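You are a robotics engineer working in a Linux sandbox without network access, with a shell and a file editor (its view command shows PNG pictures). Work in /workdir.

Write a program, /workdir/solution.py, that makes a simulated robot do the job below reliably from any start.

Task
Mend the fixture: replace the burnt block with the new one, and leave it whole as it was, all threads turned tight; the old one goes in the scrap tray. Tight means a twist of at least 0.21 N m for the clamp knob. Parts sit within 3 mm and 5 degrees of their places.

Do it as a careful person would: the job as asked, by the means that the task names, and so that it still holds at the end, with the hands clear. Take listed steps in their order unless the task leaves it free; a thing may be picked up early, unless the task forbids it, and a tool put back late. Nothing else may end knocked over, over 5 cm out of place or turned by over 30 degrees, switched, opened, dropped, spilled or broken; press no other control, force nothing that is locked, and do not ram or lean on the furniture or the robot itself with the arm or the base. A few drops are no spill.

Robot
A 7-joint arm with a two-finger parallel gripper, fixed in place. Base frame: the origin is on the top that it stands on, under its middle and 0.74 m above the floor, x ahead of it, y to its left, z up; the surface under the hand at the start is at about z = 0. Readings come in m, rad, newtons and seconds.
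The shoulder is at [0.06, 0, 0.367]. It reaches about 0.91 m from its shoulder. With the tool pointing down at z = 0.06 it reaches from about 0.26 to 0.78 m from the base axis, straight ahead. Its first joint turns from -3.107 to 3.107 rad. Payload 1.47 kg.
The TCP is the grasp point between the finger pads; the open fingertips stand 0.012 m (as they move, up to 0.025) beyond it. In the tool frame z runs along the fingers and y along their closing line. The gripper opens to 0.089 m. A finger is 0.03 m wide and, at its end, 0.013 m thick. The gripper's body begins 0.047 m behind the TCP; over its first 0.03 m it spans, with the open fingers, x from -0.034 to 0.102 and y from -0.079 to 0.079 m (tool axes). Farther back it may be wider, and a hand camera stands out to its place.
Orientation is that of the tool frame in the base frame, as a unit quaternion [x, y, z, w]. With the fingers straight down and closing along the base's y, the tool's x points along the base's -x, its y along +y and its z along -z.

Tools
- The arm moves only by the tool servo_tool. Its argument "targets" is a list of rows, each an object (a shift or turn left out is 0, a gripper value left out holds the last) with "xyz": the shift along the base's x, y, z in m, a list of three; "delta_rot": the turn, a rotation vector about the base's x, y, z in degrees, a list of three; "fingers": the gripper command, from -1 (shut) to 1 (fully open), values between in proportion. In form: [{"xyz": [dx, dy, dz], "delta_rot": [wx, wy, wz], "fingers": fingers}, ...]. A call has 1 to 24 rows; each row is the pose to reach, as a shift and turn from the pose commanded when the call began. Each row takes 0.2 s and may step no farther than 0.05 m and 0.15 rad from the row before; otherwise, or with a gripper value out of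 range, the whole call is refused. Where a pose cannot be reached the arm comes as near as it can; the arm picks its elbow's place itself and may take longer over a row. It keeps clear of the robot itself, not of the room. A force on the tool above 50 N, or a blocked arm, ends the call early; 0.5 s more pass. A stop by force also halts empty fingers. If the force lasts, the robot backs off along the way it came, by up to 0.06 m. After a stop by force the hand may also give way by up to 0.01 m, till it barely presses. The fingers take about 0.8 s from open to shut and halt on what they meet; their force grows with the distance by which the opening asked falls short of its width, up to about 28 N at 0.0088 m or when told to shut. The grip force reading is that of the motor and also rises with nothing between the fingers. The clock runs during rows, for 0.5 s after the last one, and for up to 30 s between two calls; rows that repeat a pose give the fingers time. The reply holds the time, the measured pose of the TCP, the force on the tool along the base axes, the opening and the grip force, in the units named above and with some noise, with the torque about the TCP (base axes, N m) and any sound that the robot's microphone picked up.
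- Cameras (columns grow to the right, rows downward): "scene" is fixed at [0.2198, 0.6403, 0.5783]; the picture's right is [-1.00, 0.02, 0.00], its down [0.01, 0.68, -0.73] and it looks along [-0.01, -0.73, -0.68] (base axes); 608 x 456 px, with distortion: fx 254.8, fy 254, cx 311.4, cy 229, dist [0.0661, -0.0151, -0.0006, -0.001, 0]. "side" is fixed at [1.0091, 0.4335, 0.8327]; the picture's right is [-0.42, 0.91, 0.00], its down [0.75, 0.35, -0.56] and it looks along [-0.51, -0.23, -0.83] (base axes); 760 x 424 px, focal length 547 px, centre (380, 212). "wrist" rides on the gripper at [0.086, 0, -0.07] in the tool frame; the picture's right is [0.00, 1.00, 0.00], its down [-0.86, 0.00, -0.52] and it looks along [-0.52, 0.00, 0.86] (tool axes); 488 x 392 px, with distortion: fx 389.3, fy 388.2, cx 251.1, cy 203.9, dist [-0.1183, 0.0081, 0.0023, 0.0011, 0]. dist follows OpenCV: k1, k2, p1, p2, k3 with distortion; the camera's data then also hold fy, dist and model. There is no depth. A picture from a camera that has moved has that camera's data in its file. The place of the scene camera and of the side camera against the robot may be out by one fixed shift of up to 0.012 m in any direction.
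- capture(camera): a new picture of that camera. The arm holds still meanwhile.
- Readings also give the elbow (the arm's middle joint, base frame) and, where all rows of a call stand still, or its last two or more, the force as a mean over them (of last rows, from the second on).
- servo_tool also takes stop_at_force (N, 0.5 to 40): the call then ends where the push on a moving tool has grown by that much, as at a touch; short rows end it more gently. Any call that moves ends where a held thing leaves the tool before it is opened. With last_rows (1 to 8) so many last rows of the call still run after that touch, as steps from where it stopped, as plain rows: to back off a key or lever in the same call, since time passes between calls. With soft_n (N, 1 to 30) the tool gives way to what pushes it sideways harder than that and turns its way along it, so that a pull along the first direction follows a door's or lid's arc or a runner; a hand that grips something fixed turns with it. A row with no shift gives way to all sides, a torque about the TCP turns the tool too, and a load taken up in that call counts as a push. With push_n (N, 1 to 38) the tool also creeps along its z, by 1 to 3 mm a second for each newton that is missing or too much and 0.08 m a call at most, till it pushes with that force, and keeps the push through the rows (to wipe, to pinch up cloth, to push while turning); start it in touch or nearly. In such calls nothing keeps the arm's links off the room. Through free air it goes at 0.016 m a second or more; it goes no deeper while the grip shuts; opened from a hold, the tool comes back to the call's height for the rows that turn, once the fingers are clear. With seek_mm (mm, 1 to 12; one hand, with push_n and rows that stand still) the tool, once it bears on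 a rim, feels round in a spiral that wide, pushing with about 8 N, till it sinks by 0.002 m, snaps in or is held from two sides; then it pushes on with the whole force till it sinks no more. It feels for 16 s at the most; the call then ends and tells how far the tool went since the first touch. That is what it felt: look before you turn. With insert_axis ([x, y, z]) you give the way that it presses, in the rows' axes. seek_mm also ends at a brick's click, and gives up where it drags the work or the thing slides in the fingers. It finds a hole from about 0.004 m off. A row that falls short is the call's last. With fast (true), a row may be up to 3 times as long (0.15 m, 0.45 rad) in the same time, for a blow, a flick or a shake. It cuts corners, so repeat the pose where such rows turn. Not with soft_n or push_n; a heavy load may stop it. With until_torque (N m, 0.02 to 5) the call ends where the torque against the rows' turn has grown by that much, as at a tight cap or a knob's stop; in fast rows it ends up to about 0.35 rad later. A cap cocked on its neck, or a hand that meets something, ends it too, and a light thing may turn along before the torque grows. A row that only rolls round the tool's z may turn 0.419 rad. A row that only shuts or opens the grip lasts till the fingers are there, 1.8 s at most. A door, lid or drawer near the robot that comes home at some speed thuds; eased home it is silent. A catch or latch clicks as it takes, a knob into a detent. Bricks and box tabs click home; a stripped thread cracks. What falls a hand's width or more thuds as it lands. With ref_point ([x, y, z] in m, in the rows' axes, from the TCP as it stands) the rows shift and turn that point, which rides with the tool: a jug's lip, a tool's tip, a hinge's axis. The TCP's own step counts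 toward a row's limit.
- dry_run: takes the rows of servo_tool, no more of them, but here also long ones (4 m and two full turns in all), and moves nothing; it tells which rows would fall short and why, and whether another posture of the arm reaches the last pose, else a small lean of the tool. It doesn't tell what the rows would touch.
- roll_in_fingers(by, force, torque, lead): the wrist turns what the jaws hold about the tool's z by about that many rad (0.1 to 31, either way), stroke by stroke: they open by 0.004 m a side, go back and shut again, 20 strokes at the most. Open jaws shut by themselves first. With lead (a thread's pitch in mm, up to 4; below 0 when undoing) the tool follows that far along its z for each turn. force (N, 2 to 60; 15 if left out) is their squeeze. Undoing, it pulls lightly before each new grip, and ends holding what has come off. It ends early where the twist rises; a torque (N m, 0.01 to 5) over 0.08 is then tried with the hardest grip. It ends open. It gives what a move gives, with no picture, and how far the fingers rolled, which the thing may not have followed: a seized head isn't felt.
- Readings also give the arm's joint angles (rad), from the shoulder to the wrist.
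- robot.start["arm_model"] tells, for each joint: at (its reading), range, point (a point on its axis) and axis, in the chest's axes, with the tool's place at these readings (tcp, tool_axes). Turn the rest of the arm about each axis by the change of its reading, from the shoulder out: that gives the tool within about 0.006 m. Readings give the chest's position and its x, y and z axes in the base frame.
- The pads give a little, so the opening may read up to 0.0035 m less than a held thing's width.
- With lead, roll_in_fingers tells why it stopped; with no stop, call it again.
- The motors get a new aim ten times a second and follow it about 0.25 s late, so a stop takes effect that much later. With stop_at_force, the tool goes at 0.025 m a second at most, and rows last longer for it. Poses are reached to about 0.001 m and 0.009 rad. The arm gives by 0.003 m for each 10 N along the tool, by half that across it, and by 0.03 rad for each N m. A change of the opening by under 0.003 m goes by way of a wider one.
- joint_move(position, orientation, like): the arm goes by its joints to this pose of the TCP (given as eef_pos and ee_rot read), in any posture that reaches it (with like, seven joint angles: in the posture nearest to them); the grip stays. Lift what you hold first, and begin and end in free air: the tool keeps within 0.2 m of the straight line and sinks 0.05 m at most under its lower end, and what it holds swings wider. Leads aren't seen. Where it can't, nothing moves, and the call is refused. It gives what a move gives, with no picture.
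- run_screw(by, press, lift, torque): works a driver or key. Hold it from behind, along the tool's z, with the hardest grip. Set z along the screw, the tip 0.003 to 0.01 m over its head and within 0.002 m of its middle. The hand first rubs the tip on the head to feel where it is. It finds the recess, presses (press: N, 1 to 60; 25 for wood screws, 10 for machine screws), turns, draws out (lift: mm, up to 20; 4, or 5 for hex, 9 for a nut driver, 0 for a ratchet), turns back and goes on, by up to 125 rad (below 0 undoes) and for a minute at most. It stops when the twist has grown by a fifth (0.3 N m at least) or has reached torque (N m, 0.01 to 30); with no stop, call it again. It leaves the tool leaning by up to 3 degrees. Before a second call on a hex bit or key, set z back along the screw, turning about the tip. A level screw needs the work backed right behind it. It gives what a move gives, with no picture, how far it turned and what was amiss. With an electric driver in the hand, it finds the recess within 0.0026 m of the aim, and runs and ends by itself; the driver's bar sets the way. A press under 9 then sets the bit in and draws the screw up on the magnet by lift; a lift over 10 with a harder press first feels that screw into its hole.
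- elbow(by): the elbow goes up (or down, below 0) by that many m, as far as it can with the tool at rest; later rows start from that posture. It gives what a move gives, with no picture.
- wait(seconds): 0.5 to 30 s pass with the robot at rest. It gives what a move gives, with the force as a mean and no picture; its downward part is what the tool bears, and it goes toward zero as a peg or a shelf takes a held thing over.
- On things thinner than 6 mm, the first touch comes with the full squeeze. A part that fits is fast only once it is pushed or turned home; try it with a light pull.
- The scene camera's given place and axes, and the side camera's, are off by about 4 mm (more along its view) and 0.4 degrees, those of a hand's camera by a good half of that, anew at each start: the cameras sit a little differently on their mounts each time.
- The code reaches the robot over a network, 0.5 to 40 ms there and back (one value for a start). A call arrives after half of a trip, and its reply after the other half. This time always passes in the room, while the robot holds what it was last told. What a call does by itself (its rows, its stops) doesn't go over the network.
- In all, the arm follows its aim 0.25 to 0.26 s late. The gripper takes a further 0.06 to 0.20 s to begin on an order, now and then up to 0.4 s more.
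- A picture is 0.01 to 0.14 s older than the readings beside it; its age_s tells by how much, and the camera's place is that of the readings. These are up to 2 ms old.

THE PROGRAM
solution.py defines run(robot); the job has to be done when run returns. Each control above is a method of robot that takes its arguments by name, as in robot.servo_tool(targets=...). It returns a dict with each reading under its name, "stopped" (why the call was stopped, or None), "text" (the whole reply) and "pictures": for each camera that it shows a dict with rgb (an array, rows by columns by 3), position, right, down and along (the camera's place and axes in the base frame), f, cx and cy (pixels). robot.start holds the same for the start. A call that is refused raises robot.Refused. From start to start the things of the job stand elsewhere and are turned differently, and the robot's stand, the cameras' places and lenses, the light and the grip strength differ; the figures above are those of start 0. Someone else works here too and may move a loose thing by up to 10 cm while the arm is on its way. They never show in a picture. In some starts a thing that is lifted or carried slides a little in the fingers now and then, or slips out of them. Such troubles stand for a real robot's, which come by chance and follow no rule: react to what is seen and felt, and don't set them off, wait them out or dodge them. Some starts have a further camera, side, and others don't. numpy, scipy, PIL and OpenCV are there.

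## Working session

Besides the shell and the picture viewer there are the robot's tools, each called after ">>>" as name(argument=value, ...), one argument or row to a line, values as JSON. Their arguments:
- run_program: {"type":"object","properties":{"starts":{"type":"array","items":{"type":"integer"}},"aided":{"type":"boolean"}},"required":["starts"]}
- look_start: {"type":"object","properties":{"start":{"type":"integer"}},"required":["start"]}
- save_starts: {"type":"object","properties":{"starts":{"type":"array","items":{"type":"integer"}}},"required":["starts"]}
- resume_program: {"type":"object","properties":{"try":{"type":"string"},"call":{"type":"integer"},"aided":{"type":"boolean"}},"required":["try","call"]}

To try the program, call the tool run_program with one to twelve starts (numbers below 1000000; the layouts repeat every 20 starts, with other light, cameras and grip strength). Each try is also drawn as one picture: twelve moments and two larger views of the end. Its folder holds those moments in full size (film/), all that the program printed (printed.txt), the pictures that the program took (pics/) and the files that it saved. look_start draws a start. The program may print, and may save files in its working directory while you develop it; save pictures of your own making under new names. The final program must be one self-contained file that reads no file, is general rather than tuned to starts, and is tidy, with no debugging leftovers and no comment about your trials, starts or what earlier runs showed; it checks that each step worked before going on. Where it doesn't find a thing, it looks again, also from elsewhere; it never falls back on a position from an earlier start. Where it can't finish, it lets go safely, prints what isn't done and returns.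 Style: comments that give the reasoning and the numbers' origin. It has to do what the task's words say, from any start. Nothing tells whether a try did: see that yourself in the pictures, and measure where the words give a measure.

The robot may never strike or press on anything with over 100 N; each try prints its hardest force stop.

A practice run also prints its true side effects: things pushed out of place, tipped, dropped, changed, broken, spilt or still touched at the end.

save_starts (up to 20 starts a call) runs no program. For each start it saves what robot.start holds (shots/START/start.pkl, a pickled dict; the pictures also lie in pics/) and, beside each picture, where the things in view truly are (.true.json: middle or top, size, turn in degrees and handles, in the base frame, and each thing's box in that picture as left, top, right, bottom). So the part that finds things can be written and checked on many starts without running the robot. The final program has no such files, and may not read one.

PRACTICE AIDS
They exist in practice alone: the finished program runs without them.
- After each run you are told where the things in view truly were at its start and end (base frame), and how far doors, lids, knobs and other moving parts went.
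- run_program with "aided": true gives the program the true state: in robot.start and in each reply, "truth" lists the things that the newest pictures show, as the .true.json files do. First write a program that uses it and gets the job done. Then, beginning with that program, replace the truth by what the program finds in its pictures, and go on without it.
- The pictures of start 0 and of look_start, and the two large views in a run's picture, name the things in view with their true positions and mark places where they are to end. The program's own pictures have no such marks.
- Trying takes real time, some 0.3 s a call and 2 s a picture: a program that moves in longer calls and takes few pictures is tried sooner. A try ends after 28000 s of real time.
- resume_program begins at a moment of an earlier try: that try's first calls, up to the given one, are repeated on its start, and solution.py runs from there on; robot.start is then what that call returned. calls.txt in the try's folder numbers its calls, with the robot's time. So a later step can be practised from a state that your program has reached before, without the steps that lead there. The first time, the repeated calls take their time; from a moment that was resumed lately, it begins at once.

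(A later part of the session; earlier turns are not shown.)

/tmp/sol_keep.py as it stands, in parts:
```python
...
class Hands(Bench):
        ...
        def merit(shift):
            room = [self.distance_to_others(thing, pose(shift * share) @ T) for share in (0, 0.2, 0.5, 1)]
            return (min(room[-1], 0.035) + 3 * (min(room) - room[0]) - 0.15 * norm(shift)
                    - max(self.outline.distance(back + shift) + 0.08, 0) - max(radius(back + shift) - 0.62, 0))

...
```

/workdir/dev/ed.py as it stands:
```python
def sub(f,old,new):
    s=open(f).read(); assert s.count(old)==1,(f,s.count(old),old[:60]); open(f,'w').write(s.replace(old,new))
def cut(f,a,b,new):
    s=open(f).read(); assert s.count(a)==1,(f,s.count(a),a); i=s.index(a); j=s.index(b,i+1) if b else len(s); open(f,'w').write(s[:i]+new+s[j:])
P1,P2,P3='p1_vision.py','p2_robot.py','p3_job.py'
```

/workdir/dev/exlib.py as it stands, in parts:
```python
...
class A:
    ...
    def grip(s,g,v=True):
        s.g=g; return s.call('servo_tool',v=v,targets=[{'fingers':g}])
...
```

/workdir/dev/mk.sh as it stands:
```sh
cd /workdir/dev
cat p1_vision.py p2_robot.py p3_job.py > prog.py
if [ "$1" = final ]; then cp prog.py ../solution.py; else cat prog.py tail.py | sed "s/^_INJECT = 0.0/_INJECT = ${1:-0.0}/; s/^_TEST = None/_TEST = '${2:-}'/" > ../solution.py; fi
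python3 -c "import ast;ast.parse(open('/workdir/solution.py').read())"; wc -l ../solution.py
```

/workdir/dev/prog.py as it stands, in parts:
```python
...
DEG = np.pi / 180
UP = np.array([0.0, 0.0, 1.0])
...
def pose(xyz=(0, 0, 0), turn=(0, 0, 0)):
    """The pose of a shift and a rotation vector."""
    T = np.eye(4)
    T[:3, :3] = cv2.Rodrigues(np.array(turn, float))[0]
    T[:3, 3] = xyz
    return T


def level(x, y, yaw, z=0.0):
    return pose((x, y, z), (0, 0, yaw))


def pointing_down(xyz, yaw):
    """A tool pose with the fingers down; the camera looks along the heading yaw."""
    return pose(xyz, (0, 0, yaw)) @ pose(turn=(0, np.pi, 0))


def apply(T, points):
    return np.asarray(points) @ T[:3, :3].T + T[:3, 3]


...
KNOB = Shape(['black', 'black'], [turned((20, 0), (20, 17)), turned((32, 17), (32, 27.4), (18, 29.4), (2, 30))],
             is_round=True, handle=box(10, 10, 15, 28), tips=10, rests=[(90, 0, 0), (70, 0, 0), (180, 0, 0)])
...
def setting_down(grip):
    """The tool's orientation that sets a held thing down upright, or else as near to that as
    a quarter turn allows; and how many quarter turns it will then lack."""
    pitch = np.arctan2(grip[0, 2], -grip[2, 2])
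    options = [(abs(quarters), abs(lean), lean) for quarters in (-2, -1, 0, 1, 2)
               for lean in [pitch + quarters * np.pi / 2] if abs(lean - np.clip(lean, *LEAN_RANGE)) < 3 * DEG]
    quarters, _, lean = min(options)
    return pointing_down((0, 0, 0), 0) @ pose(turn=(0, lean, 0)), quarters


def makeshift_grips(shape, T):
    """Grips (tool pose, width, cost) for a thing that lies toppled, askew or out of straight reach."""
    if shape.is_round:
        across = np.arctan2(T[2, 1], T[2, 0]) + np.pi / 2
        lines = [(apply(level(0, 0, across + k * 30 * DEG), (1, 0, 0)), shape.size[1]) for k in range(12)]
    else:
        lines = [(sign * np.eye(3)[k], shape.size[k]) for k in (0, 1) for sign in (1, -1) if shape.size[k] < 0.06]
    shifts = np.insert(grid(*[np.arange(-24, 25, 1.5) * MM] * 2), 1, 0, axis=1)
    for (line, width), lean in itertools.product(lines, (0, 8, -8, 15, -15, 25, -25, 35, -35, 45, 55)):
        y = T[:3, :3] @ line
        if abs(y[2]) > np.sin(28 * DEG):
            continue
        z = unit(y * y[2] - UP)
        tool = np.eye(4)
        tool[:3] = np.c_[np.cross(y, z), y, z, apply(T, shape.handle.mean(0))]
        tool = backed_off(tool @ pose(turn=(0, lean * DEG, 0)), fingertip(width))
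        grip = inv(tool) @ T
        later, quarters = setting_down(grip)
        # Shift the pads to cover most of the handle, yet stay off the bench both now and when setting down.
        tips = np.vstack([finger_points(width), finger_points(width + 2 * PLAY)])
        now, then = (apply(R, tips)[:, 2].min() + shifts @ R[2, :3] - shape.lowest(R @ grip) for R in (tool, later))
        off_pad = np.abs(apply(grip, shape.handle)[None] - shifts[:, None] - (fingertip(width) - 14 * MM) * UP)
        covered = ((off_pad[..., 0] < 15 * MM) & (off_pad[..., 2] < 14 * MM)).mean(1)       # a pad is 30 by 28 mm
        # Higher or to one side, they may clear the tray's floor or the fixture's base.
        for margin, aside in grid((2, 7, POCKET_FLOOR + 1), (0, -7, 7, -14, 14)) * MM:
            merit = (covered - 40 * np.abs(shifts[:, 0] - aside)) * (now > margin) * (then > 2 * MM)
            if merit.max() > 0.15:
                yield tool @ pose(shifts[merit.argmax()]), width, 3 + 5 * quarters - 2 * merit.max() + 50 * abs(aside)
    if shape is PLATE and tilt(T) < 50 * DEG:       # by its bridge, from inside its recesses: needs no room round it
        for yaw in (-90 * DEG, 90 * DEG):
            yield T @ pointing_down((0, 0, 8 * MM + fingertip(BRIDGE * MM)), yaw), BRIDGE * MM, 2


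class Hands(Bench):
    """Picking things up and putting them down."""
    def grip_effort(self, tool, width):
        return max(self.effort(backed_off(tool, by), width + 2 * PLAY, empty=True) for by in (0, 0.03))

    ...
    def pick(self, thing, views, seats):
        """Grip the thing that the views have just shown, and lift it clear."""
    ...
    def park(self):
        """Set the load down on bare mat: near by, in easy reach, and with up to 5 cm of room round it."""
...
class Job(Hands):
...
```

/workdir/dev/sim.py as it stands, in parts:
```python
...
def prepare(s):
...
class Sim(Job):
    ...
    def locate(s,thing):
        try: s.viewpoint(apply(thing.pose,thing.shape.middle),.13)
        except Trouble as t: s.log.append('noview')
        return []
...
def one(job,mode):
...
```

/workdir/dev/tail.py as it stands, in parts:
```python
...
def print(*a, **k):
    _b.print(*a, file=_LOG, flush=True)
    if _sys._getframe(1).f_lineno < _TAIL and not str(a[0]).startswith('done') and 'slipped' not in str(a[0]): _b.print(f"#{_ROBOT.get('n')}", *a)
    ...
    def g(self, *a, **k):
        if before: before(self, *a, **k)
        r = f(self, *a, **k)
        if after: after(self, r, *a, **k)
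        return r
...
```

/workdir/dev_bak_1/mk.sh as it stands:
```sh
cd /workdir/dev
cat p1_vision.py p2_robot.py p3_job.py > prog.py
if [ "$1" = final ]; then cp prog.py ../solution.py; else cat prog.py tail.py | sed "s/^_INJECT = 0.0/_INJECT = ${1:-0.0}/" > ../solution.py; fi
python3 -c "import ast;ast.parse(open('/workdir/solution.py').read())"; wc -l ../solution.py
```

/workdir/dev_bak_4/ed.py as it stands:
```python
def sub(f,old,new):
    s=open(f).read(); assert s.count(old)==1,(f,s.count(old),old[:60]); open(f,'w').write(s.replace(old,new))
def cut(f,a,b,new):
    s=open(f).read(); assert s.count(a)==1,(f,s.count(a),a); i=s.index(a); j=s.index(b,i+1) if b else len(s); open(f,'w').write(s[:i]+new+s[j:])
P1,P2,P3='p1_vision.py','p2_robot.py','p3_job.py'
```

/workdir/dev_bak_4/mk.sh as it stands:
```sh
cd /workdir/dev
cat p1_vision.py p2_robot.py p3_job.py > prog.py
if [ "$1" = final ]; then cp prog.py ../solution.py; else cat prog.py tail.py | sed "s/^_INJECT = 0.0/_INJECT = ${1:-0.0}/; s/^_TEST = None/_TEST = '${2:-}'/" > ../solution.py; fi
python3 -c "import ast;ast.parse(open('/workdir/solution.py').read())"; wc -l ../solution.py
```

```bash
cd /workdir/dev; cat tail.py | cut -c1-260
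```

```text
# ---- development logging
import time as _time
_ROBOT = {}
import builtins as _b, sys as _sys
_LOG = open('log.txt', 'w')
def print(*a, **k):
    _b.print(*a, file=_LOG, flush=True)
    if _sys._getframe(1).f_lineno < _TAIL and not str(a[0]).startswith('done') and 'slipped' not in str(a[0]): _b.print(f"#{_ROBOT.get('n')}", *a)
_TAIL = _sys._getframe().f_lineno
def _fmt(T): return 'None' if T is None else f'{np.round(T[:3,3]*1000,1).tolist()} yaw {heading(T)/DEG:.1f} tilt {tilt(T)/DEG:.1f}'
_NAMES = {'knob': 'clamp knob', 'guide plate': 'guide plate', 'burnt block': 'burnt block', 'new block': 'block', 'sound block': 'block', 'scrap tray': 'scrap tray', 'leaflet': 'fixture leaflet'}
def _err(thing, T):
    c = apply(T, thing.shape.middle)
    L = [t for t in _ROBOT.get('truth', []) if t['name'] == _NAMES[thing.name]]
    if not L: return ''
    t = min(L, key=lambda t: norm(np.array(t['centre']) - c))
    return f" ERR {np.round((c-t['centre'])*1000,1).tolist()} dyaw {wrapped(heading(T)-t['yaw']*DEG,np.pi)/DEG:.1f} truetilt {t['tilt']}"
def _wrap(cls, name, after=None, before=None):
    f = getattr(cls, name)
    def g(self, *a, **k):
        if before: before(self, *a, **k)
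        r = f(self, *a, **k)
        if after: after(self, r, *a, **k)
        return r
    setattr(cls, name, g)
def _picture(self, camera):
    r = self.robot.capture(camera=camera); _ROBOT['n'] = _ROBOT.get('n', 0) + 1
    _ROBOT['truth'] = r.get('truth', []); return r['pictures'][camera]
Arm.picture = _picture
def _do(self, r, control, **k):
    _ROBOT['n'] = _ROBOT.get('n', 0) + 1; p = self.reply
    t = k.get('targets', [])
    if r or control != 'servo_tool' or 'push_n' in k or 'reach' in p['text'] or 'sound' in p['text'] or 'hear' in p['text'] or (len(t) == 1 and 'fingers' in t[0]):
        extra = ' | '.join(l for l in p['text'].split('\n') if not l.startswith(('eef', 'ee_rot', 'joint', 'elbow', 'chest', 'clock', 'stops so')))
        if control != 'wait': print(f"   #{_ROBOT['n']} t={p['clock']} {control}", {a: b for a, b in k.items() if a != 'targets'}, p['eef_pos'], f'j7 {self.twist:.2f}', extra[:330])
_wrap(Arm, 'do', _do)
_wrap(Arm, 'raise_elbow', before=lambda s: print(f"   #{_ROBOT['n']} at", s.reply['eef_pos'], s.reply['joint angles'], 'lack', round(elbow_above(wrist_centre(s.tool))[2] - s.reply['elbow'][2], 3)))
_wrap(Arm, 'settle', lambda s, r, goal, about=(0,0,0), **k: print(f"   #{_ROBOT['n']} settled", np.round((apply(s.tool,about)-apply(goal,about))*1000,1), np.round(turn_between(goal,s.tool)/DEG,1)))
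_wrap(Bench, 'recognise', lambda s, r, thing, *a: print(f" #{_ROBOT['n']} recognise{len(a[0])} {thing.name} {r[0]:.2f} {_fmt(r[1])}{_err(thing, r[1])}"))
_wrap(Bench, 'survey', lambda s, r: print(' survey: frame', _fmt(s.frame), _err(s.plate, s.plate.pose), 'corr', np.round(s.arm.correction[:3,3]*1000,1), np.round(turn_between(np.eye(4), s.arm.correction)/DEG,2), '\n  leaflet', _fmt(s.leaflet.pose), '\n  tray',
_wrap(Hands, 'measure_grip', lambda s, r, v: print(f" #{_ROBOT['n']} grip {s.held.name} {r} {np.round(s.arm.grip[:3,3]*1000,1)} pitch {np.arctan2(s.arm.grip[0,2],-s.arm.grip[2,2])/DEG:.1f}{_err(s.held, s.arm.tool @ s.arm.grip)}"))
_wrap(Hands, 'close_on', before=lambda s, thing, tool, width: print(f" #{_ROBOT['n']} close_on {thing.name} {_fmt(thing.pose)}{_err(thing, thing.pose)} lean {np.round(lean_and_twist(tool)[0]/DEG)} twist {lean_and_twist(tool)[1]:.2f} w {width:.3f}"))
_wrap(Bench, 'lose', before=lambda s: _b.print(f"#{_ROBOT['n']} {'inj' if _ROBOT.get('inj') == _ROBOT['n'] else 'LOST'} {s.held.name} z {(s.arm.tool @ s.arm.grip)[2, 3]:.3f}"))
_wrap(Hands, 'let_go', before=lambda s: print(f" #{_ROBOT['n']} let_go {s.held.name} {_fmt(s.arm.tool @ s.arm.grip)}"))
_likeness = likeness
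def likeness(shape, views, T):
    r = _likeness(shape, views, T)
    if _ROBOT.get('k', 0) != _ROBOT['n']:
        _ROBOT['k'] = _ROBOT['n']; print(f"      like {r:.2f} edges {agreement(shape, views, T):.2f} colour {min(colour_share(shape, v, T) for v in views):.2f}")
    return r
_INJECT = 0.0
_follow = Arm.follow
def _drop(self, path, **options):
    job = _ROBOT['job']; rng = _ROBOT['rng']
    long = len(path) > 3 and job.held and (not options or options.get('stop_at_force') == 15)
    key = long and (job.held.name, job.burnt.pose is not None and norm(job.burnt.pose[:2, 3] - job.frame[:2, 3]) < .1)
    if long and key not in _ROBOT.setdefault('keys', set()) and rng.random() < _INJECT * (0.3 if options else 2):
        _ROBOT['keys'].add(key)
        _ROBOT['drops'] = _ROBOT.get('drops', 0) + 1
        k = int(rng.integers(len(path) // 2, len(path)) if options else rng.integers(1, min(len(path), 7))); leg = (path + [path[-1]] * 3)[:k + 3]
        start = self.before = self.tool; f = float(min(2 * (self.opening + 0.012) / FULL_OPENING - 1, 1))
        rows = [dict({'xyz': (T[:3, 3] - start[:3, 3]).tolist(), 'delta_rot': (turn_between(start, T) / DEG).tolist()}, **({'fingers': f} if j >= k else {})) for j, T in enumerate(leg)]
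        self.do('servo_tool', targets=rows[:24]); self.follow([raised(self.tool, 0.02)]); self.before = start; self.set_opening(0)
        _ROBOT['inj'] = _ROBOT['n']
        return 'the held thing left the tool'
    return _follow(self, path, **options)
Arm.follow = _drop
def _init(self, r, robot):
    _ROBOT['job'] = self; _ROBOT['rng'] = np.random.default_rng(int(robot.start['pictures']['wrist']['rgb'].sum()))
_wrap(Bench, '__init__', _init)
_run = run
def run(robot):
    t = _time.process_time()
    try: _run(robot)
    finally: _b.print('cpu', round(_time.process_time() - t), 'calls', _ROBOT.get('n'))
_TEST = None
if _TEST == 'flip':
    _lift = Hands.lift
    def _flip(self, j5):
        arm = self.arm; self.rise()
        self.travel(tool_pose(self.over_bench(0.45), 1.0))
        j = arm.joints
        arm.swing(tool_pose(arm.tool[:3, 3], 1.0, (0.15 * np.sign(j5), 0, 0)), [*j[:4], j5, -1.2, j[6] - np.pi])
        print('  flipped', arm.joints)
    def _lift2(self):
        _lift(self)
        if self.held is self.burnt and not _ROBOT.get('f1'):
            _ROBOT['f1'] = 1; _flip(self, 2.95); self.arm.joints[4] = 2.95; raise Trouble('test flip held')
    Hands.lift = _lift2
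    _survey = Bench.survey
    def _survey2(self):
        _survey(self); _flip(self, -2.8)
    Bench.survey = _survey2
if _TEST in ('flip', 'upend'):
    _wrong = wrong_face
    def wrong_face(shape, views, T):
        if _ROBOT.get('lie') and shape is PLATE and abs(T[2, 2]) > 0.7:
            return _wrong(shape, views, T @ shape.upended)
        return _wrong(shape, views, T)
    _put = Job.put_in_seat
    def _put2(self, thing, seat, stages):
        if thing is self.plate:
            _ROBOT['lie'] = True; thing.pose = thing.pose @ PLATE.upended; creases = PLATE.creases
            PLATE.creases = [apply(PLATE.upended, c) for c in creases]
            self.bring(thing, lambda T: tilt(T) < 10 * DEG, self.park)
            _ROBOT['lie'] = False; PLATE.creases = creases; thing.pose = thing.pose @ PLATE.upended; print('  lie ends')
        _put(self, thing, seat, stages)
    Job.put_in_seat = _put2
if _TEST == 'bridge':
    _choose = Hands.choose_grip
    def _choose2(self, thing, seats):
        if thing is self.plate and _ROBOT.get('b', 0) < 3:
            _ROBOT['b'] = _ROBOT.get('b', 0) + 1
            if _ROBOT['b'] == 2:
                options = [o for o in makeshift_grips(PLATE, thing.pose) if o[1] == BRIDGE * MM]
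                return min(options, key=lambda o: self.effort(o[0], o[1] + 2 * PLAY))[:2] if print('  bridge efforts', [self.effort(o[0], o[1] + 2 * PLAY) for o in options]) is None else None
        return _choose(self, thing, seats)
    Hands.choose_grip = _choose2
if _TEST == 'near':
    _pocket = Job.put_in_pocket
    def _pocket2(self, block, x):
        if block is self.new:
            for far, ang in ((0.19, 0.1), (0.172, -0.15)):
                xy = np.array([0.06 + far * np.cos(ang), far * np.sin(ang)]); yaw = _ROBOT['rng'].uniform(0, 6.28)
                try:
                    self.bring(block, lambda T: norm(T[:2, 3] - xy) < 0.012, lambda: self.set_down([(xy, yaw + k * np.pi / 2, -l * DEG, l / 10) for k in range(4) for l in (12, 18)]) , ())
                    _b.print('placed', far)
                except Stuck: _b.print('not placed', far)
                if self.held: self.park()
        _pocket(self, block, x)
    Job.put_in_pocket = _pocket2
    _steps = Job.steps
    Job.steps = lambda self: _steps(self)[:5]
```

```bash
cd /workdir/dev; python3 - <<'EOF'
from ed import *
sub(P3,'''    pitch = np.arctan2(grip[0, 2], -grip[2, 2])
''','''    if abs(grip[1, 2]) > 0.7:       # held by its top and foot: no lean can right it
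        return pointing_down((0, 0, 0), 0), 1
    pitch = np.arctan2(grip[0, 2], -grip[2, 2])
''')
sub(P3,'''        lines = [(apply(level(0, 0, across + k * 30 * DEG), (1, 0, 0)), shape.size[1]) for k in range(12)]
''','''        lines = [(apply(level(0, 0, across + k * 30 * DEG), (1, 0, 0)), shape.size[1]) for k in range(12)]
        lines += [(sign * UP, shape.size[2]) for sign in (1, -1)]       # for when it has rolled up against something
''')
sub(P3,'''        tool[:3] = np.c_[np.cross(y, z), y, z, apply(T, shape.handle.mean(0))]
''','''        tool[:3] = np.c_[np.cross(y, z), y, z, apply(T, shape.middle if line[2] else shape.handle.mean(0))]
''')
sub(P3,'''                yield tool @ pose(shifts[merit.argmax()]), width, 3 + 5 * quarters - 2 * merit.max() + 50 * abs(aside)
''','''                cost = 3 + 5 * quarters - 2 * merit.max() + 50 * abs(aside) + 2 * abs(line[2])
                yield tool @ pose(shifts[merit.argmax()]), width, cost
''')
open('tail.py','a').write('''if _TEST == 'axial':
    def _topple(self):
        global setting_down
        knob = self.knob; _choose = Hands.choose_grip; _down = setting_down
        def pitch(T): g = inv(T) @ knob.pose; return np.arctan2(g[0, 2], -g[2, 2])
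        def only(keep):
            def choose(self, thing, seats):
                o = [o for o in makeshift_grips(KNOB, thing.pose) if keep(o)]
                o = min(o, key=lambda o: o[2] + self.grip_effort(*o[:2])); print('  forced', o[1:], self.grip_effort(*o[:2])); return o[:2]
            return choose
        Hands.choose_grip = only(lambda o: abs(pitch(o[0]) - 55 * DEG) < 2 * DEG and o[1] > .031)
        self.pick(knob, self.locate(knob), ())
        setting_down = lambda grip: (pointing_down((0, 0, 0), 0) @ pose(turn=(0, -35 * DEG, 0)), 0)
        self.park(); setting_down = _down
        Hands.choose_grip = only(lambda o: o[1] < .031)
        self.pick(knob, self.locate(knob), ())
        Hands.choose_grip = _choose
    _steps = Job.steps
    Job.steps = lambda self: _steps(self)[:2] + [('topple', lambda: _topple(self))] + _steps(self)[-1:]
''')
EOF
cut -c1-250 /tmp/sim3.txt | grep -v "\[\]$"; wc -l /tmp/sim3.txt; bash mk.sh 0.0 axial; OMP_NUM_THREADS=1 python3 - 9 1 <<'EOF'
from sim import *
s,seed=int(sys.argv[1]),int(sys.argv[2]); t=time.time()
job=Sim(s,prepare(s)); job.rng=np.random.default_rng(seed*100003+s)
for o in one(job,'drop'): builtins.print(s,seed,o[0],o[1],' '.join(o[2][:10]))
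builtins.print(time.time()-t)
EOF
```

```text
9 1 17s [('knob', 'drop[262, 355]t90d3 !the fingers have no room at the kn !the fingers have no room at the kn !the fingers have no room at the kn !the fingers have no room at the kn !the fingers have no room at the kn !the fingers have no room at th
50 /tmp/sim3.txt
1892 ../solution.py
9 1 knob off True down[240, 265]t0
9 1 plate off True pick54/0 down[315, 429]t0
9 1 scrap True drop[135, 448]t90d3 pick30/0 down[237, 670]t90
9 1 new True drop[260, 307]t0d8 pick30/0 seat
9 1 plate True drop[304, 367]t0d12 pick54/0 seat
9 1 knob True drop[262, 355]t90d3 pick30/8 down[337, 312]t90 pick32/35 down[240, 220]t0 pick32/0 seat
58.132521629333496
```

>>> run_program(
  starts=[208,212,217],
  aided=true,
)

```text
start 208: the program ran to its end; ended at 668 s after 206 calls; force stops 0; side effects: none; picture: runs/040_start208/film.png
truly, at the start (base frame, m): block middle [0.428, -0.25, 0.026], turned 0.0 degrees; block middle [0.239, -0.3, 0.014], turned 94.0 degrees; guide plate middle [0.48, -0.25, 0.036], turned 0.0 degrees; clamp knob middle [0.48, -0.25, 0.057], turned 0.0 degrees; burnt block middle [0.532, -0.25, 0.026], turned 0.0 degrees; scrap top [0.708, -0.207, 0.004], turned 16.0 degrees; exchange stand middle [0.29, -0.313, 0.005], turned 8.0 degrees; scrap tray middle [0.708, -0.207, 0.014], turned 16.0 degrees; fixture leaflet middle [0.608, 0.074, 0.133], turned -11.0 degrees
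truly, at the end (base frame, m): block middle [0.428, -0.25, 0.026], turned 0.0 degrees; block middle [0.239, -0.3, 0.014], turned 94.0 degrees; guide plate middle [0.48, -0.25, 0.036], turned -1.0 degrees; clamp knob middle [0.48, -0.25, 0.057], turned -36.0 degrees; burnt block middle [0.532, -0.251, 0.026], turned 0.0 degrees; scrap top [0.708, -0.207, 0.004], turned 16.0 degrees; exchange stand middle [0.29, -0.313, 0.005], turned 8.0 degrees; scrap tray middle [0.708, -0.207, 0.014], turned 16.0 degrees; fixture leaflet middle [0.608, 0.074, 0.133], turned -11.0 degrees
#205 The fixture is mended; the knob took 0.38 N m.
cpu 103 calls 206

start 212: the program ran to its end; ended at 642 s after 193 calls; force stops 0; side effects: none; picture: runs/040_start212/film.png
truly, at the start (base frame, m): block middle [0.409, 0.126, 0.026], turned 45.0 degrees; block middle [0.384, 0.238, 0.01], turned -157.0 degrees; guide plate middle [0.445, 0.163, 0.036], turned 45.0 degrees; clamp knob middle [0.445, 0.163, 0.057], turned 45.0 degrees; burnt block middle [0.482, 0.199, 0.026], turned 45.0 degrees; scrap top [0.652, 0.392, 0.004], turned 47.0 degrees
truly, at the end (base frame, m): block middle [0.408, 0.126, 0.026], turned 45.0 degrees; block middle [0.384, 0.238, 0.01], turned -157.0 degrees; guide plate middle [0.445, 0.163, 0.036], turned 44.0 degrees; clamp knob middle [0.445, 0.163, 0.057], turned -85.0 degrees; burnt block middle [0.482, 0.199, 0.026], turned 45.0 degrees; scrap top [0.652, 0.392, 0.004], turned 47.0 degrees; fixture leaflet middle [0.325, 0.441, 0.133], turned 48.0 degrees; exchange stand middle [0.227, 0.135, 0.005], turned 47.0 degrees
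#192 The fixture is mended; the knob took 0.37 N m.
cpu 82 calls 193

start 217: the program ran to its end; ended at 678 s after 225 calls; force stops 0; side effects: none; picture: runs/040_start217/film.png
truly, at the start (base frame, m): block middle [0.25, -0.572, 0.026], turned 90.0 degrees; block middle [0.197, -0.681, 0.01], turned 81.0 degrees; guide plate middle [0.25, -0.52, 0.036], turned 90.0 degrees; clamp knob middle [0.25, -0.52, 0.057], turned 90.0 degrees; burnt block middle [0.25, -0.468, 0.026], turned 90.0 degrees; scrap top [0.292, -0.233, 0.004], turned 95.0 degrees; fixture leaflet middle [-0.058, -0.556, 0.133], turned 73.0 degrees; scrap tray middle [0.292, -0.233, 0.014], turned 95.0 degrees
truly, at the end (base frame, m): block middle [0.25, -0.572, 0.026], turned 90.0 degrees; block middle [0.197, -0.681, 0.01], turned 81.0 degrees; guide plate middle [0.25, -0.52, 0.036], turned 89.0 degrees; clamp knob middle [0.25, -0.52, 0.057], turned -30.0 degrees; burnt block middle [0.25, -0.468, 0.026], turned 90.0 degrees; scrap top [0.292, -0.233, 0.004], turned 95.0 degrees; fixture leaflet middle [-0.058, -0.556, 0.133], turned 73.0 degrees; exchange stand middle [0.266, -0.775, 0.005], turned 85.0 degrees
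#224 The fixture is mended; the knob took 0.37 N m.
cpu 95 calls 225
```

```bash
cd /workdir; for s in 208 212 217; do echo == $s; sed -n '/take the knob off/,$p' runs/040_start$s/log.txt | grep -E "recognise|close_on|let_go|grip |forced|trying|done" | cut -c1-200; done; cut -c1-250 /tmp/sim3.txt | grep -v "\[\]$"; wc -l /tmp/sim3.txt
```

```text
== 208
done: take the knob off
 #64 recognise1 knob 1.00 [479.6, -124.9, 0.0] yaw -90.7 tilt 0.0 ERR [-0.4, 0.1, 0.0] dyaw -74.7 truetilt 0
  forced (np.float64(0.032), np.float64(1.0)) 2.88354934268173
 #69 close_on knob [478.9, -125.1, -0.0] yaw -90.7 tilt 0.0 ERR [-1.1, -0.1, -0.0] dyaw -74.7 truetilt 0 lean [ 11. -54.   0.] twist -0.20 w 0.032
 #78 grip knob True [-25.3   0.1  25.8] pitch 71.7 ERR [-1.5, 0.3, -0.2] dyaw 9.1 truetilt 92
 #80 let_go knob [450.2, -122.6, 22.6] yaw -96.9 tilt 106.7
 #84 recognise1 knob 1.00 [446.8, -122.2, 9.6] yaw -96.1 tilt 70.8 ERR [-0.1, 0.6, 0.5] dyaw -59.1 truetilt 71
 #86 recognise1 knob 0.80 [447.2, -122.3, 9.2] yaw -95.1 tilt 69.2 ERR [0.2, 0.8, 0.5] dyaw -58.1 truetilt 71
 #86 recognise2 knob 0.86 [446.9, -122.2, 9.6] yaw -100.4 tilt 70.7 ERR [0.1, 0.7, 0.5] dyaw -63.4 truetilt 71
  forced (np.float64(0.03), np.float64(8.719999999999999)) 1.8632026162597966
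 #89 close_on knob [446.9, -122.1, 9.1] yaw -100.9 tilt 70.1 ERR [-0.1, 0.7, 0.2] dyaw -63.9 truetilt 71 lean [  4. -19.   0.] twist -1.79 w 0.030
done: topple
 #98 grip knob True [  0.2 -14.4  22.9] pitch 145.3 ERR [0.2, 0.6, 0.2] dyaw 2.3 truetilt 90
 #100 let_go knob [435.3, -127.6, 16.3] yaw -79.6 tilt 90.3
 #104 recognise1 knob 0.83 [434.9, -128.2, 16.0] yaw -79.3 tilt 90.0 ERR [0.6, 0.6, -0.0] dyaw 0.7 truetilt 90
 #106 recognise1 knob 0.88 [435.3, -128.0, 16.1] yaw -80.1 tilt 87.9 ERR [1.0, 0.5, 0.6] dyaw -0.1 truetilt 90
 #106 recognise2 knob 0.91 [435.0, -128.0, 15.6] yaw -79.4 tilt 88.4 ERR [0.7, 0.7, -0.0] dyaw 0.6 truetilt 90
 #109 close_on knob [434.9, -128.1, 16.0] yaw -79.7 tilt 90.0 ERR [0.7, 0.6, -0.0] dyaw 0.3 truetilt 90 lean [-17.  33.   0.] twist -0.47 w 0.032
 #116 grip knob True [-17.    0.3  33.1] pitch 52.0 ERR [0.6, 0.6, -0.1] dyaw -71.0 truetilt 0
 #118 let_go knob [374.7, -81.3, 0.4] yaw -27.1 tilt 0.4
 #122 recognise1 knob 0.98 [373.7, -81.8, 0.0] yaw -33.4 tilt 0.0 ERR [-0.3, 0.2, 0.0] dyaw -77.4 truetilt 0
 #125 close_on knob [373.9, -81.7, 0.0] yaw -33.4 tilt 0.0 ERR [-0.1, 0.3, 0.0] dyaw -77.4 truetilt 0 lean [-0. -0.  0.] twist -1.77 w 0.032
 #134 grip knob True [ 0.3  0.2 34.1] pitch 0.2 ERR [0.0, 0.9, -0.1] dyaw -77.6 truetilt 0
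 #136 let_go knob [480.2, -250.1, 49.7] yaw -59.5 tilt 0.2
 #140 recognise1 knob 1.00 [479.7, -249.6, 50.0] yaw -59.9 tilt 0.0 ERR [-0.3, 0.4, 1.0] dyaw -77.9 truetilt 0
 #153 recognise1 knob 0.98 [479.8, -249.9, 46.0] yaw -0.5 tilt 0.0 ERR [-0.2, 0.1, 1.0] dyaw 1.5 truetilt 0
 #167 recognise1 knob 0.99 [479.5, -250.0, 42.1] yaw 2.8 tilt 0.0 ERR [-0.5, 0.0, 0.1] dyaw 15.8 truetilt 0
done: put the knob on and tighten it
== 212
done: take the knob off
 #62 recognise1 knob 0.99 [539.4, 98.4, 0.0] yaw -59.0 tilt 0.0 ERR [-0.6, 0.4, 0.0] dyaw -60.0 truetilt 0
  forced (np.float64(0.032), np.float64(1.0)) 3.301650190531759
 #65 close_on knob [539.6, 98.2, -0.0] yaw -59.0 tilt 0.0 ERR [-0.4, 0.2, -0.0] dyaw -60.0 truetilt 0 lean [55. -1.  0.] twist -1.56 w 0.032
 #71 grip knob True [-16.8   0.6  27.2] pitch 54.1 ERR [0.8, 0.1, -0.7] dyaw -2.9 truetilt 90
 #73 let_go knob [549.8, 71.1, 16.4] yaw -24.0 tilt 88.9
 #78 recognise1 knob 0.85 [549.6, 72.1, 18.6] yaw -111.2 tilt 90.0 ERR [1.1, 1.0, 2.6] dyaw 89.8 truetilt 90
 #80 recognise1 knob 0.96 [549.0, 73.2, 17.4] yaw -33.8 tilt 87.4 ERR [0.1, 2.3, 2.1] dyaw -12.8 truetilt 90
 #80 recognise2 knob 0.99 [548.7, 72.2, 15.3] yaw -39.6 tilt 86.3 ERR [0.2, 1.1, 0.2] dyaw -18.6 truetilt 90
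  forced (np.float64(0.03), np.float64(8.0)) 0.6081035608157517
 #83 close_on knob [548.6, 71.9, 15.2] yaw -37.5 tilt 86.8 ERR [0.1, 0.9, 0.0] dyaw -16.5 truetilt 90 lean [-1. -8.  0.] twist 0.55 w 0.030
done: topple
 #91 grip knob True [ 1.  15.4 18.3] pitch 79.1 ERR [0.3, -0.4, -0.8] dyaw -1.6 truetilt 91
 #93 let_go knob [522.5, 23.8, 16.0] yaw -7.6 tilt 89.9
 #97 recognise1 knob 0.89 [520.3, 25.0, 16.0] yaw -94.8 tilt 90.0 ERR [0.1, -0.1, 0.0] dyaw -87.8 truetilt 90
 #99 recognise1 knob 1.00 [520.2, 26.5, 16.6] yaw -101.9 tilt 87.3 ERR [-0.0, 1.3, 1.3] dyaw 85.1 truetilt 90
 #99 recognise2 knob 0.95 [520.0, 25.4, 14.8] yaw -51.4 tilt 87.1 ERR [-0.1, 0.2, -0.4] dyaw -44.4 truetilt 90
 #102 close_on knob [520.1, 25.1, 15.1] yaw -7.4 tilt 90.0 ERR [0.0, 0.0, -0.9] dyaw -0.4 truetilt 90 lean [-37.  10.   0.] twist -1.32 w 0.032
 #115 grip knob True [-16.2   0.7  31.8] pitch 51.6 ERR [0.9, -0.1, 0.9] dyaw -76.6 truetilt 0
 #117 let_go knob [359.6, -5.3, 0.6] yaw -109.1 tilt 0.7
 #122 recognise1 knob 0.98 [358.3, -5.3, 0.0] yaw -105.7 tilt 0.0 ERR [-0.7, 0.7, 0.0] dyaw -73.7 truetilt 0
 #126 close_on knob [358.7, -5.2, 0.0] yaw -105.7 tilt 0.0 ERR [-0.3, 0.8, 0.0] dyaw -73.7 truetilt 0 lean [ 0. -0.  0.] twist -1.31 w 0.032
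 #139 grip knob True [ 0.5  0.8 34.2] pitch 0.7 ERR [0.6, 0.9, 0.2] dyaw -73.2 truetilt 0
 #141 let_go knob [446.4, 163.1, 50.1] yaw -104.7 tilt 0.1
 #145 recognise1 knob 0.99 [445.3, 163.3, 50.4] yaw -106.7 tilt 0.0 ERR [0.3, 0.3, 1.4] dyaw -75.7 truetilt 0
 #154 recognise1 knob 1.00 [444.9, 162.6, 47.0] yaw 45.0 tilt 0.0 ERR [-0.1, -0.4, 2.0] dyaw -83.0 truetilt 0
 #165 recognise1 knob 0.99 [444.9, 162.6, 43.0] yaw 45.0 tilt 0.0 ERR [-0.1, -0.4, 1.0] dyaw -64.0 truetilt 0
done: put the knob on and tighten it
== 217
done: take the knob off
 #71 recognise1 knob 0.99 [373.5, -470.8, 0.0] yaw -122.0 tilt 0.0 ERR [-0.5, 0.2, 0.0] dyaw -1.0 truetilt 0
  forced (np.float64(0.032), np.float64(1.0)) 3.423119981754306
 #78 close_on knob [373.6, -469.9, -0.0] yaw -122.0 tilt 0.0 ERR [-0.4, 1.1, -0.0] dyaw -1.0 truetilt 0 lean [-31. -46.   0.] twist 0.59 w 0.032
 #89 grip knob True [-16.3   0.1  29. ] pitch 52.3 ERR [0.1, -0.0, -0.7] dyaw 3.9 truetilt 90
 #91 let_go knob [378.5, -440.6, 14.6] yaw 169.6 tilt 87.3
 #96 recognise1 knob 1.00 [378.5, -441.4, 16.4] yaw 170.7 tilt 86.8 ERR [-0.3, -0.9, 1.3] dyaw 5.7 truetilt 90
 #100 recognise1 knob 0.96 [378.9, -440.9, 16.0] yaw 70.9 tilt 90.0 ERR [0.0, -0.4, 0.0] dyaw 85.9 truetilt 90
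 #100 recognise2 knob 0.84 [378.7, -440.8, 16.0] yaw -103.1 tilt 90.0 ERR [-0.1, -0.3, 0.0] dyaw -88.1 truetilt 90
  forced (np.float64(0.03), np.float64(8.0)) 0.5054628651982086
 #103 close_on knob [378.8, -440.7, 16.0] yaw -100.8 tilt 90.0 ERR [-0.1, -0.2, 0.0] dyaw -85.8 truetilt 90 lean [ 5. -6.  0.] twist -0.71 w 0.030
done: topple
 #110 grip knob True [  1.2 -14.5  18.7] pitch -148.1 ERR [0.2, -0.3, -0.0] dyaw -1.6 truetilt 90
 #112 let_go knob [363.1, -365.4, 16.3] yaw 164.4 tilt 90.1
 #116 recognise1 knob 0.90 [360.0, -365.4, 17.0] yaw -177.8 tilt 86.7 ERR [0.5, -0.9, 1.9] dyaw 17.2 truetilt 90
 #118 recognise1 knob 0.91 [360.0, -364.7, 16.0] yaw 73.4 tilt 90.0 ERR [0.0, -0.1, 0.0] dyaw 88.4 truetilt 90
 #118 recognise2 knob 0.96 [359.9, -364.5, 16.0] yaw -83.8 tilt 90.0 ERR [0.0, -0.0, 0.0] dyaw -68.8 truetilt 90
 #122 close_on knob [359.8, -364.6, 16.0] yaw 64.9 tilt 90.0 ERR [-0.0, -0.1, -0.0] dyaw 79.9 truetilt 90 lean [27. 22. -0.] twist 0.90 w 0.032
 #130 grip knob True [-17.    0.1  32.8] pitch 51.8 ERR [-0.9, -0.9, -0.3] dyaw 33.9 truetilt 0
 #132 let_go knob [374.4, -379.9, -0.0] yaw -119.6 tilt 0.3
 #137 recognise1 knob 0.95 [375.4, -377.9, 0.0] yaw -119.8 tilt 0.0 ERR [0.4, 0.1, 0.0] dyaw 33.2 truetilt 0
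 #141 close_on knob [375.3, -378.1, 0.0] yaw -119.8 tilt 0.0 ERR [0.3, -0.1, 0.0] dyaw 33.2 truetilt 0 lean [-0. -0.  0.] twist 1.74 w 0.032
 #147 grip knob True [ 0.3  0.2 34.3] pitch 0.0 ERR [-0.7, 0.5, 0.9] dyaw 33.1 truetilt 0
 #151 let_go knob [249.4, -520.0, 49.7] yaw -120.5 tilt 0.2
 #155 recognise1 knob 0.99 [249.8, -519.8, 50.2] yaw -123.3 tilt 0.0 ERR [-0.2, 0.2, 1.2] dyaw 30.7 truetilt 0
 #166 recognise1 knob 1.00 [249.7, -519.8, 46.1] yaw 91.8 tilt 0.0 ERR [-0.3, 0.2, 0.1] dyaw 75.8 truetilt 0
 #179 recognise1 knob 0.94 [249.7, -519.6, 42.5] yaw 94.4 tilt 0.0 ERR [-0.3, 0.4, 0.5] dyaw 88.4 truetilt 0
 #189 recognise1 knob 1.00 [249.7, -519.6, 42.1] yaw 90.6 tilt 0.0 ERR [-0.3, 0.4, 0.1] dyaw -79.4 truetilt 0
done: put the knob on and tighten it
9 1 17s [('knob', 'drop[262, 355]t90d3 !the fingers have no room at the kn !the fingers have no room at the kn !the fingers have no room at the kn !the fingers have no room at the kn !the fingers have no room at the kn !the fingers have no room at th
63 /tmp/sim3.txt
```

```bash
cd /workdir/dev; bash mk.sh 0.3; awk 'length>120' prog.py
```

```text
1892 ../solution.py
```

>>> run_program(
  starts=[222,224,225,226,229,230,231,233],
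  aided=true,
)

```text
start 222: the program ran to its end; ended at 1060 s after 392 calls; force stops 0; side effects: none; picture: runs/041_start222/film.png
truly, at the start (base frame, m): block middle [0.572, 0.25, 0.026], turned -180.0 degrees; block middle [0.537, 0.164, 0.01], turned 9.0 degrees; guide plate middle [0.52, 0.25, 0.036], turned -180.0 degrees; clamp knob middle [0.52, 0.25, 0.057], turned -180.0 degrees; burnt block middle [0.468, 0.25, 0.026], turned -180.0 degrees; scrap top [0.297, 0.347, 0.004], turned -159.0 degrees; scrap tray middle [0.297, 0.347, 0.014], turned -159.0 degrees
truly, at the end (base frame, m): block middle [0.572, 0.25, 0.026], turned 180.0 degrees; block middle [0.468, 0.25, 0.026], turned 180.0 degrees; guide plate middle [0.52, 0.249, 0.036], turned 180.0 degrees; clamp knob middle [0.52, 0.25, 0.057], turned 113.0 degrees; burnt block middle [0.297, 0.347, 0.014], turned -159.0 degrees; scrap top [0.297, 0.347, 0.004], turned -159.0 degrees; fixture leaflet middle [0.598, -0.009, 0.133], turned 172.0 degrees; exchange stand middle [0.732, 0.196, 0.005], turned 147.0 degrees; scrap tray middle [0.297, 0.347, 0.014], turned -159.0 degrees
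#52 inj knob z 0.090
#88 inj guide plate z 0.087
#154 inj new block z 0.053
#196 the new block has turned in the fingers; trying again
#263 inj guide plate z 0.085
#309 inj knob z 0.086
#391 The fixture is mended; the knob took 0.37 N m.
cpu 221 calls 392

start 224: the program ran to its end; ended at 783 s after 342 calls; force stops 0; side effects: none; picture: runs/041_start224/film.png
truly, at the start (base frame, m): block middle [0.25, 0.428, 0.026], turned 90.0 degrees; block middle [0.277, 0.143, 0.01], turned -31.0 degrees; guide plate middle [0.25, 0.48, 0.036], turned 90.0 degrees; clamp knob middle [0.25, 0.48, 0.057], turned 90.0 degrees; burnt block middle [0.25, 0.532, 0.026], turned 90.0 degrees; scrap top [0.245, 0.716, 0.004], turned 82.0 degrees; fixture leaflet middle [-0.05, 0.426, 0.133], turned 108.0 degrees; exchange stand middle [0.176, 0.301, 0.005], turned 110.0 degrees
truly, at the end (base frame, m): block middle [0.25, 0.428, 0.026], turned 90.0 degrees; block middle [0.25, 0.532, 0.026], turned 90.0 degrees; guide plate middle [0.249, 0.479, 0.036], turned 90.0 degrees; clamp knob middle [0.25, 0.48, 0.057], turned -10.0 degrees; burnt block middle [0.243, 0.71, 0.014], turned 80.0 degrees; scrap top [0.245, 0.716, 0.004], turned 82.0 degrees; fixture leaflet middle [-0.05, 0.426, 0.133], turned 108.0 degrees; exchange stand middle [0.176, 0.301, 0.005], turned 110.0 degrees; scrap tray middle [0.245, 0.716, 0.014], turned 82.0 degrees
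#82 inj guide plate z 0.087
#103 LOST guide plate z 0.027
#140 inj burnt block z 0.071
#241 inj knob z 0.034
#341 The fixture is mended; the knob took 0.37 N m.
cpu 59 calls 342

start 225: the program ran to its end; ended at 858 s after 272 calls; force stops 0; side effects: none; picture: runs/041_start225/film.png
truly, at the start (base frame, m): block middle [0.2, -0.522, 0.026], turned 90.0 degrees; block middle [0.215, -0.662, 0.01], turned -8.0 degrees; guide plate middle [0.2, -0.47, 0.036], turned 90.0 degrees; clamp knob middle [0.2, -0.47, 0.057], turned 90.0 degrees; burnt block middle [0.2, -0.418, 0.026], turned 90.0 degrees; scrap top [0.1, -0.209, 0.004], turned 55.0 degrees; fixture leaflet middle [-0.04, -0.586, 0.133], turned 87.0 degrees; scrap tray middle [0.1, -0.209, 0.014], turned 55.0 degrees
truly, at the end (base frame, m): block middle [0.2, -0.522, 0.026], turned 90.0 degrees; block middle [0.299, -0.411, 0.015], turned 4.0 degrees; guide plate middle [0.299, -0.26, 0.006], turned 105.0 degrees; clamp knob middle [0.371, -0.402, 0.015], turned 106.0 degrees; burnt block middle [0.1, -0.21, 0.014], turned 56.0 degrees; scrap top [0.1, -0.209, 0.004], turned 55.0 degrees
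#56 inj knob z 0.093
#150 inj new block z 0.094
#189 the hand did not get to [ 0.36  -0.247  0.044]: it fell short; trying again
#190 the hand did not get to [ 0.36  -0.232  0.044]: it fell short; trying again
#191 the hand did not get to [ 0.36  -0.217  0.044]: it fell short; trying again
#192 the hand did not get to [ 0.36  -0.202  0.044]: it fell short; trying again
#193 the hand did not get to [ 0.36  -0.187  0.044]: it fell short; trying again
#194 the hand did not get to [ 0.36  -0.172  0.044]: it fell short; trying again
#235 the new block is no longer as it was; trying again
#242 the new block is no longer as it was; trying again
#249 the new block is no longer as it was; trying again
#257 the new block is no longer as it was; trying again
#264 the new block is no longer as it was; trying again
#271 the new block is no longer as it was; trying again
#271 Stopped: it kept going wrong. Not done: fit the new block, check the other block, put the plate on, put the knob on and tighten it.
cpu 313 calls 272

start 226: the program ran to its end; ended at 1398 s after 421 calls; force stops 0; side effects: none; picture: runs/041_start226/film.png
truly, at the start (base frame, m): block middle [0.522, 0.2, 0.026], turned -180.0 degrees; block middle [0.74, -0.007, 0.01], turned -166.0 degrees; guide plate middle [0.47, 0.2, 0.036], turned -180.0 degrees; clamp knob middle [0.47, 0.2, 0.057], turned -180.0 degrees; burnt block middle [0.418, 0.2, 0.026], turned -180.0 degrees; scrap top [0.279, 0.227, 0.004], turned -177.0 degrees; scrap tray middle [0.279, 0.227, 0.014], turned -177.0 degrees; fixture leaflet middle [0.442, -0.022, 0.133], turned 176.0 degrees; exchange stand middle [0.732, 0.228, 0.005], turned 176.0 degrees
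truly, at the end (base frame, m): block middle [0.522, 0.2, 0.026], turned 180.0 degrees; block middle [0.418, 0.2, 0.026], turned -180.0 degrees; guide plate middle [0.513, 0.3, 0.023], turned 179.0 degrees; clamp knob middle [0.462, 0.312, 0.015], turned -81.0 degrees; burnt block middle [0.28, 0.225, 0.014], turned -177.0 degrees; scrap top [0.279, 0.227, 0.004], turned -177.0 degrees; exchange stand middle [0.732, 0.228, 0.005], turned 176.0 degrees; fixture leaflet middle [0.442, -0.022, 0.133], turned 176.0 degrees; scrap tray middle [0.279, 0.227, 0.014], turned -177.0 degrees
#64 inj knob z 0.090
#150 inj burnt block z 0.068
#195 inj new block z 0.053
#243 inj guide plate z 0.088
#249 the fingers have no room at the guide plate; trying again
#259 the fingers have no room at the guide plate; trying again
#263 the fingers have no room at the guide plate; trying again
#267 the fingers have no room at the guide plate; trying again
#272 the fingers have no room at the guide plate; trying again
#276 the fingers have no room at the guide plate; trying again
#280 the fingers have no room at the guide plate; trying again
#284 the fingers have no room at the guide plate; trying again
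#288 the fingers have no room at the guide plate; trying again
#293 the fingers have no room at the guide plate; trying again
#349 the guide plate is no longer as it was; trying again
#361 the fingers have no room at the guide plate; trying again
#412 the fingers have no room at the guide plate; trying again
#416 the fingers have no room at the guide plate; trying again
#420 the fingers have no room at the guide plate; trying again
#420 Stopped: it kept going wrong. Not done: put the plate on, put the knob on and tighten it.
cpu 557 calls 421

start 229: the program ran to its end; ended at 798 s after 319 calls; force stops 0; side effects: none; picture: runs/041_start229/film.png
truly, at the start (base frame, m): block middle [0.2, 0.378, 0.026], turned 90.0 degrees; block middle [0.336, 0.221, 0.01], turned 113.0 degrees; guide plate middle [0.2, 0.43, 0.036], turned 90.0 degrees; clamp knob middle [0.2, 0.43, 0.057], turned 90.0 degrees; burnt block middle [0.2, 0.482, 0.026], turned 90.0 degrees; scrap top [0.232, 0.679, 0.004], turned 120.0 degrees; exchange stand middle [0.069, 0.196, 0.005], turned 66.0 degrees
truly, at the end (base frame, m): block middle [0.2, 0.378, 0.026], turned 90.0 degrees; block middle [0.2, 0.482, 0.026], turned -90.0 degrees; guide plate middle [0.199, 0.429, 0.036], turned 90.0 degrees; clamp knob middle [0.2, 0.43, 0.057], turned 2.0 degrees; burnt block middle [0.232, 0.677, 0.014], turned 120.0 degrees; scrap top [0.232, 0.679, 0.004], turned 120.0 degrees; fixture leaflet middle [-0.034, 0.546, 0.133], turned 96.0 degrees; scrap tray middle [0.232, 0.679, 0.014], turned 120.0 degrees
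#77 inj guide plate z 0.088
#142 inj new block z 0.092
#178 inj guide plate z 0.085
#225 inj knob z 0.087
#318 The fixture is mended; the knob took 0.39 N m.
cpu 89 calls 319

start 230: the program ran to its end; ended at 894 s after 365 calls; force stops 0; side effects: none; picture: runs/041_start230/film.png
truly, at the start (base frame, m): block middle [0.409, 0.197, 0.026], turned 45.0 degrees; block middle [0.282, 0.056, 0.01], turned -119.0 degrees; guide plate middle [0.445, 0.233, 0.036], turned 45.0 degrees; clamp knob middle [0.445, 0.233, 0.057], turned 45.0 degrees; burnt block middle [0.482, 0.27, 0.026], turned 45.0 degrees; scrap top [0.67, 0.339, 0.004], turned 72.0 degrees; exchange stand middle [0.2, 0.144, 0.005], turned 22.0 degrees
truly, at the end (base frame, m): block middle [0.408, 0.197, 0.026], turned 45.0 degrees; block middle [0.482, 0.27, 0.026], turned -135.0 degrees; guide plate middle [0.445, 0.233, 0.036], turned 44.0 degrees; clamp knob middle [0.445, 0.233, 0.057], turned -103.0 degrees; burnt block middle [0.671, 0.337, 0.014], turned 72.0 degrees; scrap top [0.67, 0.339, 0.004], turned 72.0 degrees; fixture leaflet middle [0.351, 0.521, 0.133], turned 63.0 degrees; scrap tray middle [0.67, 0.339, 0.014], turned 72.0 degrees
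#73 inj guide plate z 0.087
#147 inj new block z 0.092
#191 inj guide plate z 0.088
#235 inj knob z 0.086
#364 The fixture is mended; the knob took 0.37 N m.
cpu 137 calls 365

start 231: the program ran to its end; ended at 980 s after 353 calls; force stops 2, the hardest at 59 N; side effects: none; picture: runs/041_start231/film.png
truly, at the start (base frame, m): block middle [0.472, 0.25, 0.026], turned -180.0 degrees; block middle [0.667, 0.131, 0.01], turned 39.0 degrees; guide plate middle [0.42, 0.25, 0.036], turned -180.0 degrees; clamp knob middle [0.42, 0.25, 0.057], turned -180.0 degrees; burnt block middle [0.368, 0.25, 0.026], turned -180.0 degrees; scrap top [0.16, 0.29, 0.004], turned 160.0 degrees; scrap tray middle [0.16, 0.29, 0.014], turned 160.0 degrees
truly, at the end (base frame, m): block middle [0.472, 0.25, 0.026], turned 180.0 degrees; block middle [0.368, 0.25, 0.026], turned 0.0 degrees; guide plate middle [0.419, 0.251, 0.036], turned 180.0 degrees; clamp knob middle [0.42, 0.25, 0.057], turned 96.0 degrees; burnt block middle [0.16, 0.291, 0.014], turned -111.0 degrees; scrap top [0.16, 0.29, 0.004], turned 160.0 degrees; exchange stand middle [0.585, 0.132, 0.005], turned -177.0 degrees; fixture leaflet middle [0.449, -0.062, 0.133], turned -171.0 degrees; scrap tray middle [0.16, 0.29, 0.014], turned 160.0 degrees
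#70 inj guide plate z 0.062
#93 inj burnt block z 0.070
#138 inj new block z 0.034
#177 inj guide plate z 0.036
#213 inj knob z 0.087
#352 The fixture is mended; the knob took 0.37 N m.
cpu 185 calls 353

start 233: the program ran to its end; ended at 834 s after 324 calls; force stops 0; side effects: none; picture: runs/041_start233/film.png
truly, at the start (base frame, m): block middle [0.522, 0.25, 0.026], turned -180.0 degrees; block middle [0.694, 0.338, 0.01], turned 112.0 degrees; guide plate middle [0.47, 0.25, 0.036], turned -180.0 degrees; clamp knob middle [0.47, 0.25, 0.057], turned -180.0 degrees; burnt block middle [0.418, 0.25, 0.026], turned -180.0 degrees; scrap top [0.183, 0.269, 0.004], turned 170.0 degrees; scrap tray middle [0.183, 0.269, 0.014], turned 170.0 degrees
truly, at the end (base frame, m): block middle [0.522, 0.25, 0.026], turned 180.0 degrees; block middle [0.418, 0.25, 0.026], turned 0.0 degrees; guide plate middle [0.47, 0.251, 0.036], turned 180.0 degrees; clamp knob middle [0.47, 0.25, 0.057], turned 101.0 degrees; burnt block middle [0.182, 0.268, 0.026], turned 170.0 degrees; scrap top [0.183, 0.269, 0.004], turned 170.0 degrees; exchange stand middle [0.658, 0.217, 0.005], turned -168.0 degrees; fixture leaflet middle [0.472, -0.068, 0.133], turned 176.0 degrees
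#101 inj burnt block z 0.075
#122 inj burnt block z 0.103
#132 the burnt block is no longer as it was; trying again
#178 inj new block z 0.035
#235 inj knob z 0.086
#323 The fixture is mended; the knob took 0.38 N m.
cpu 94 calls 324
```

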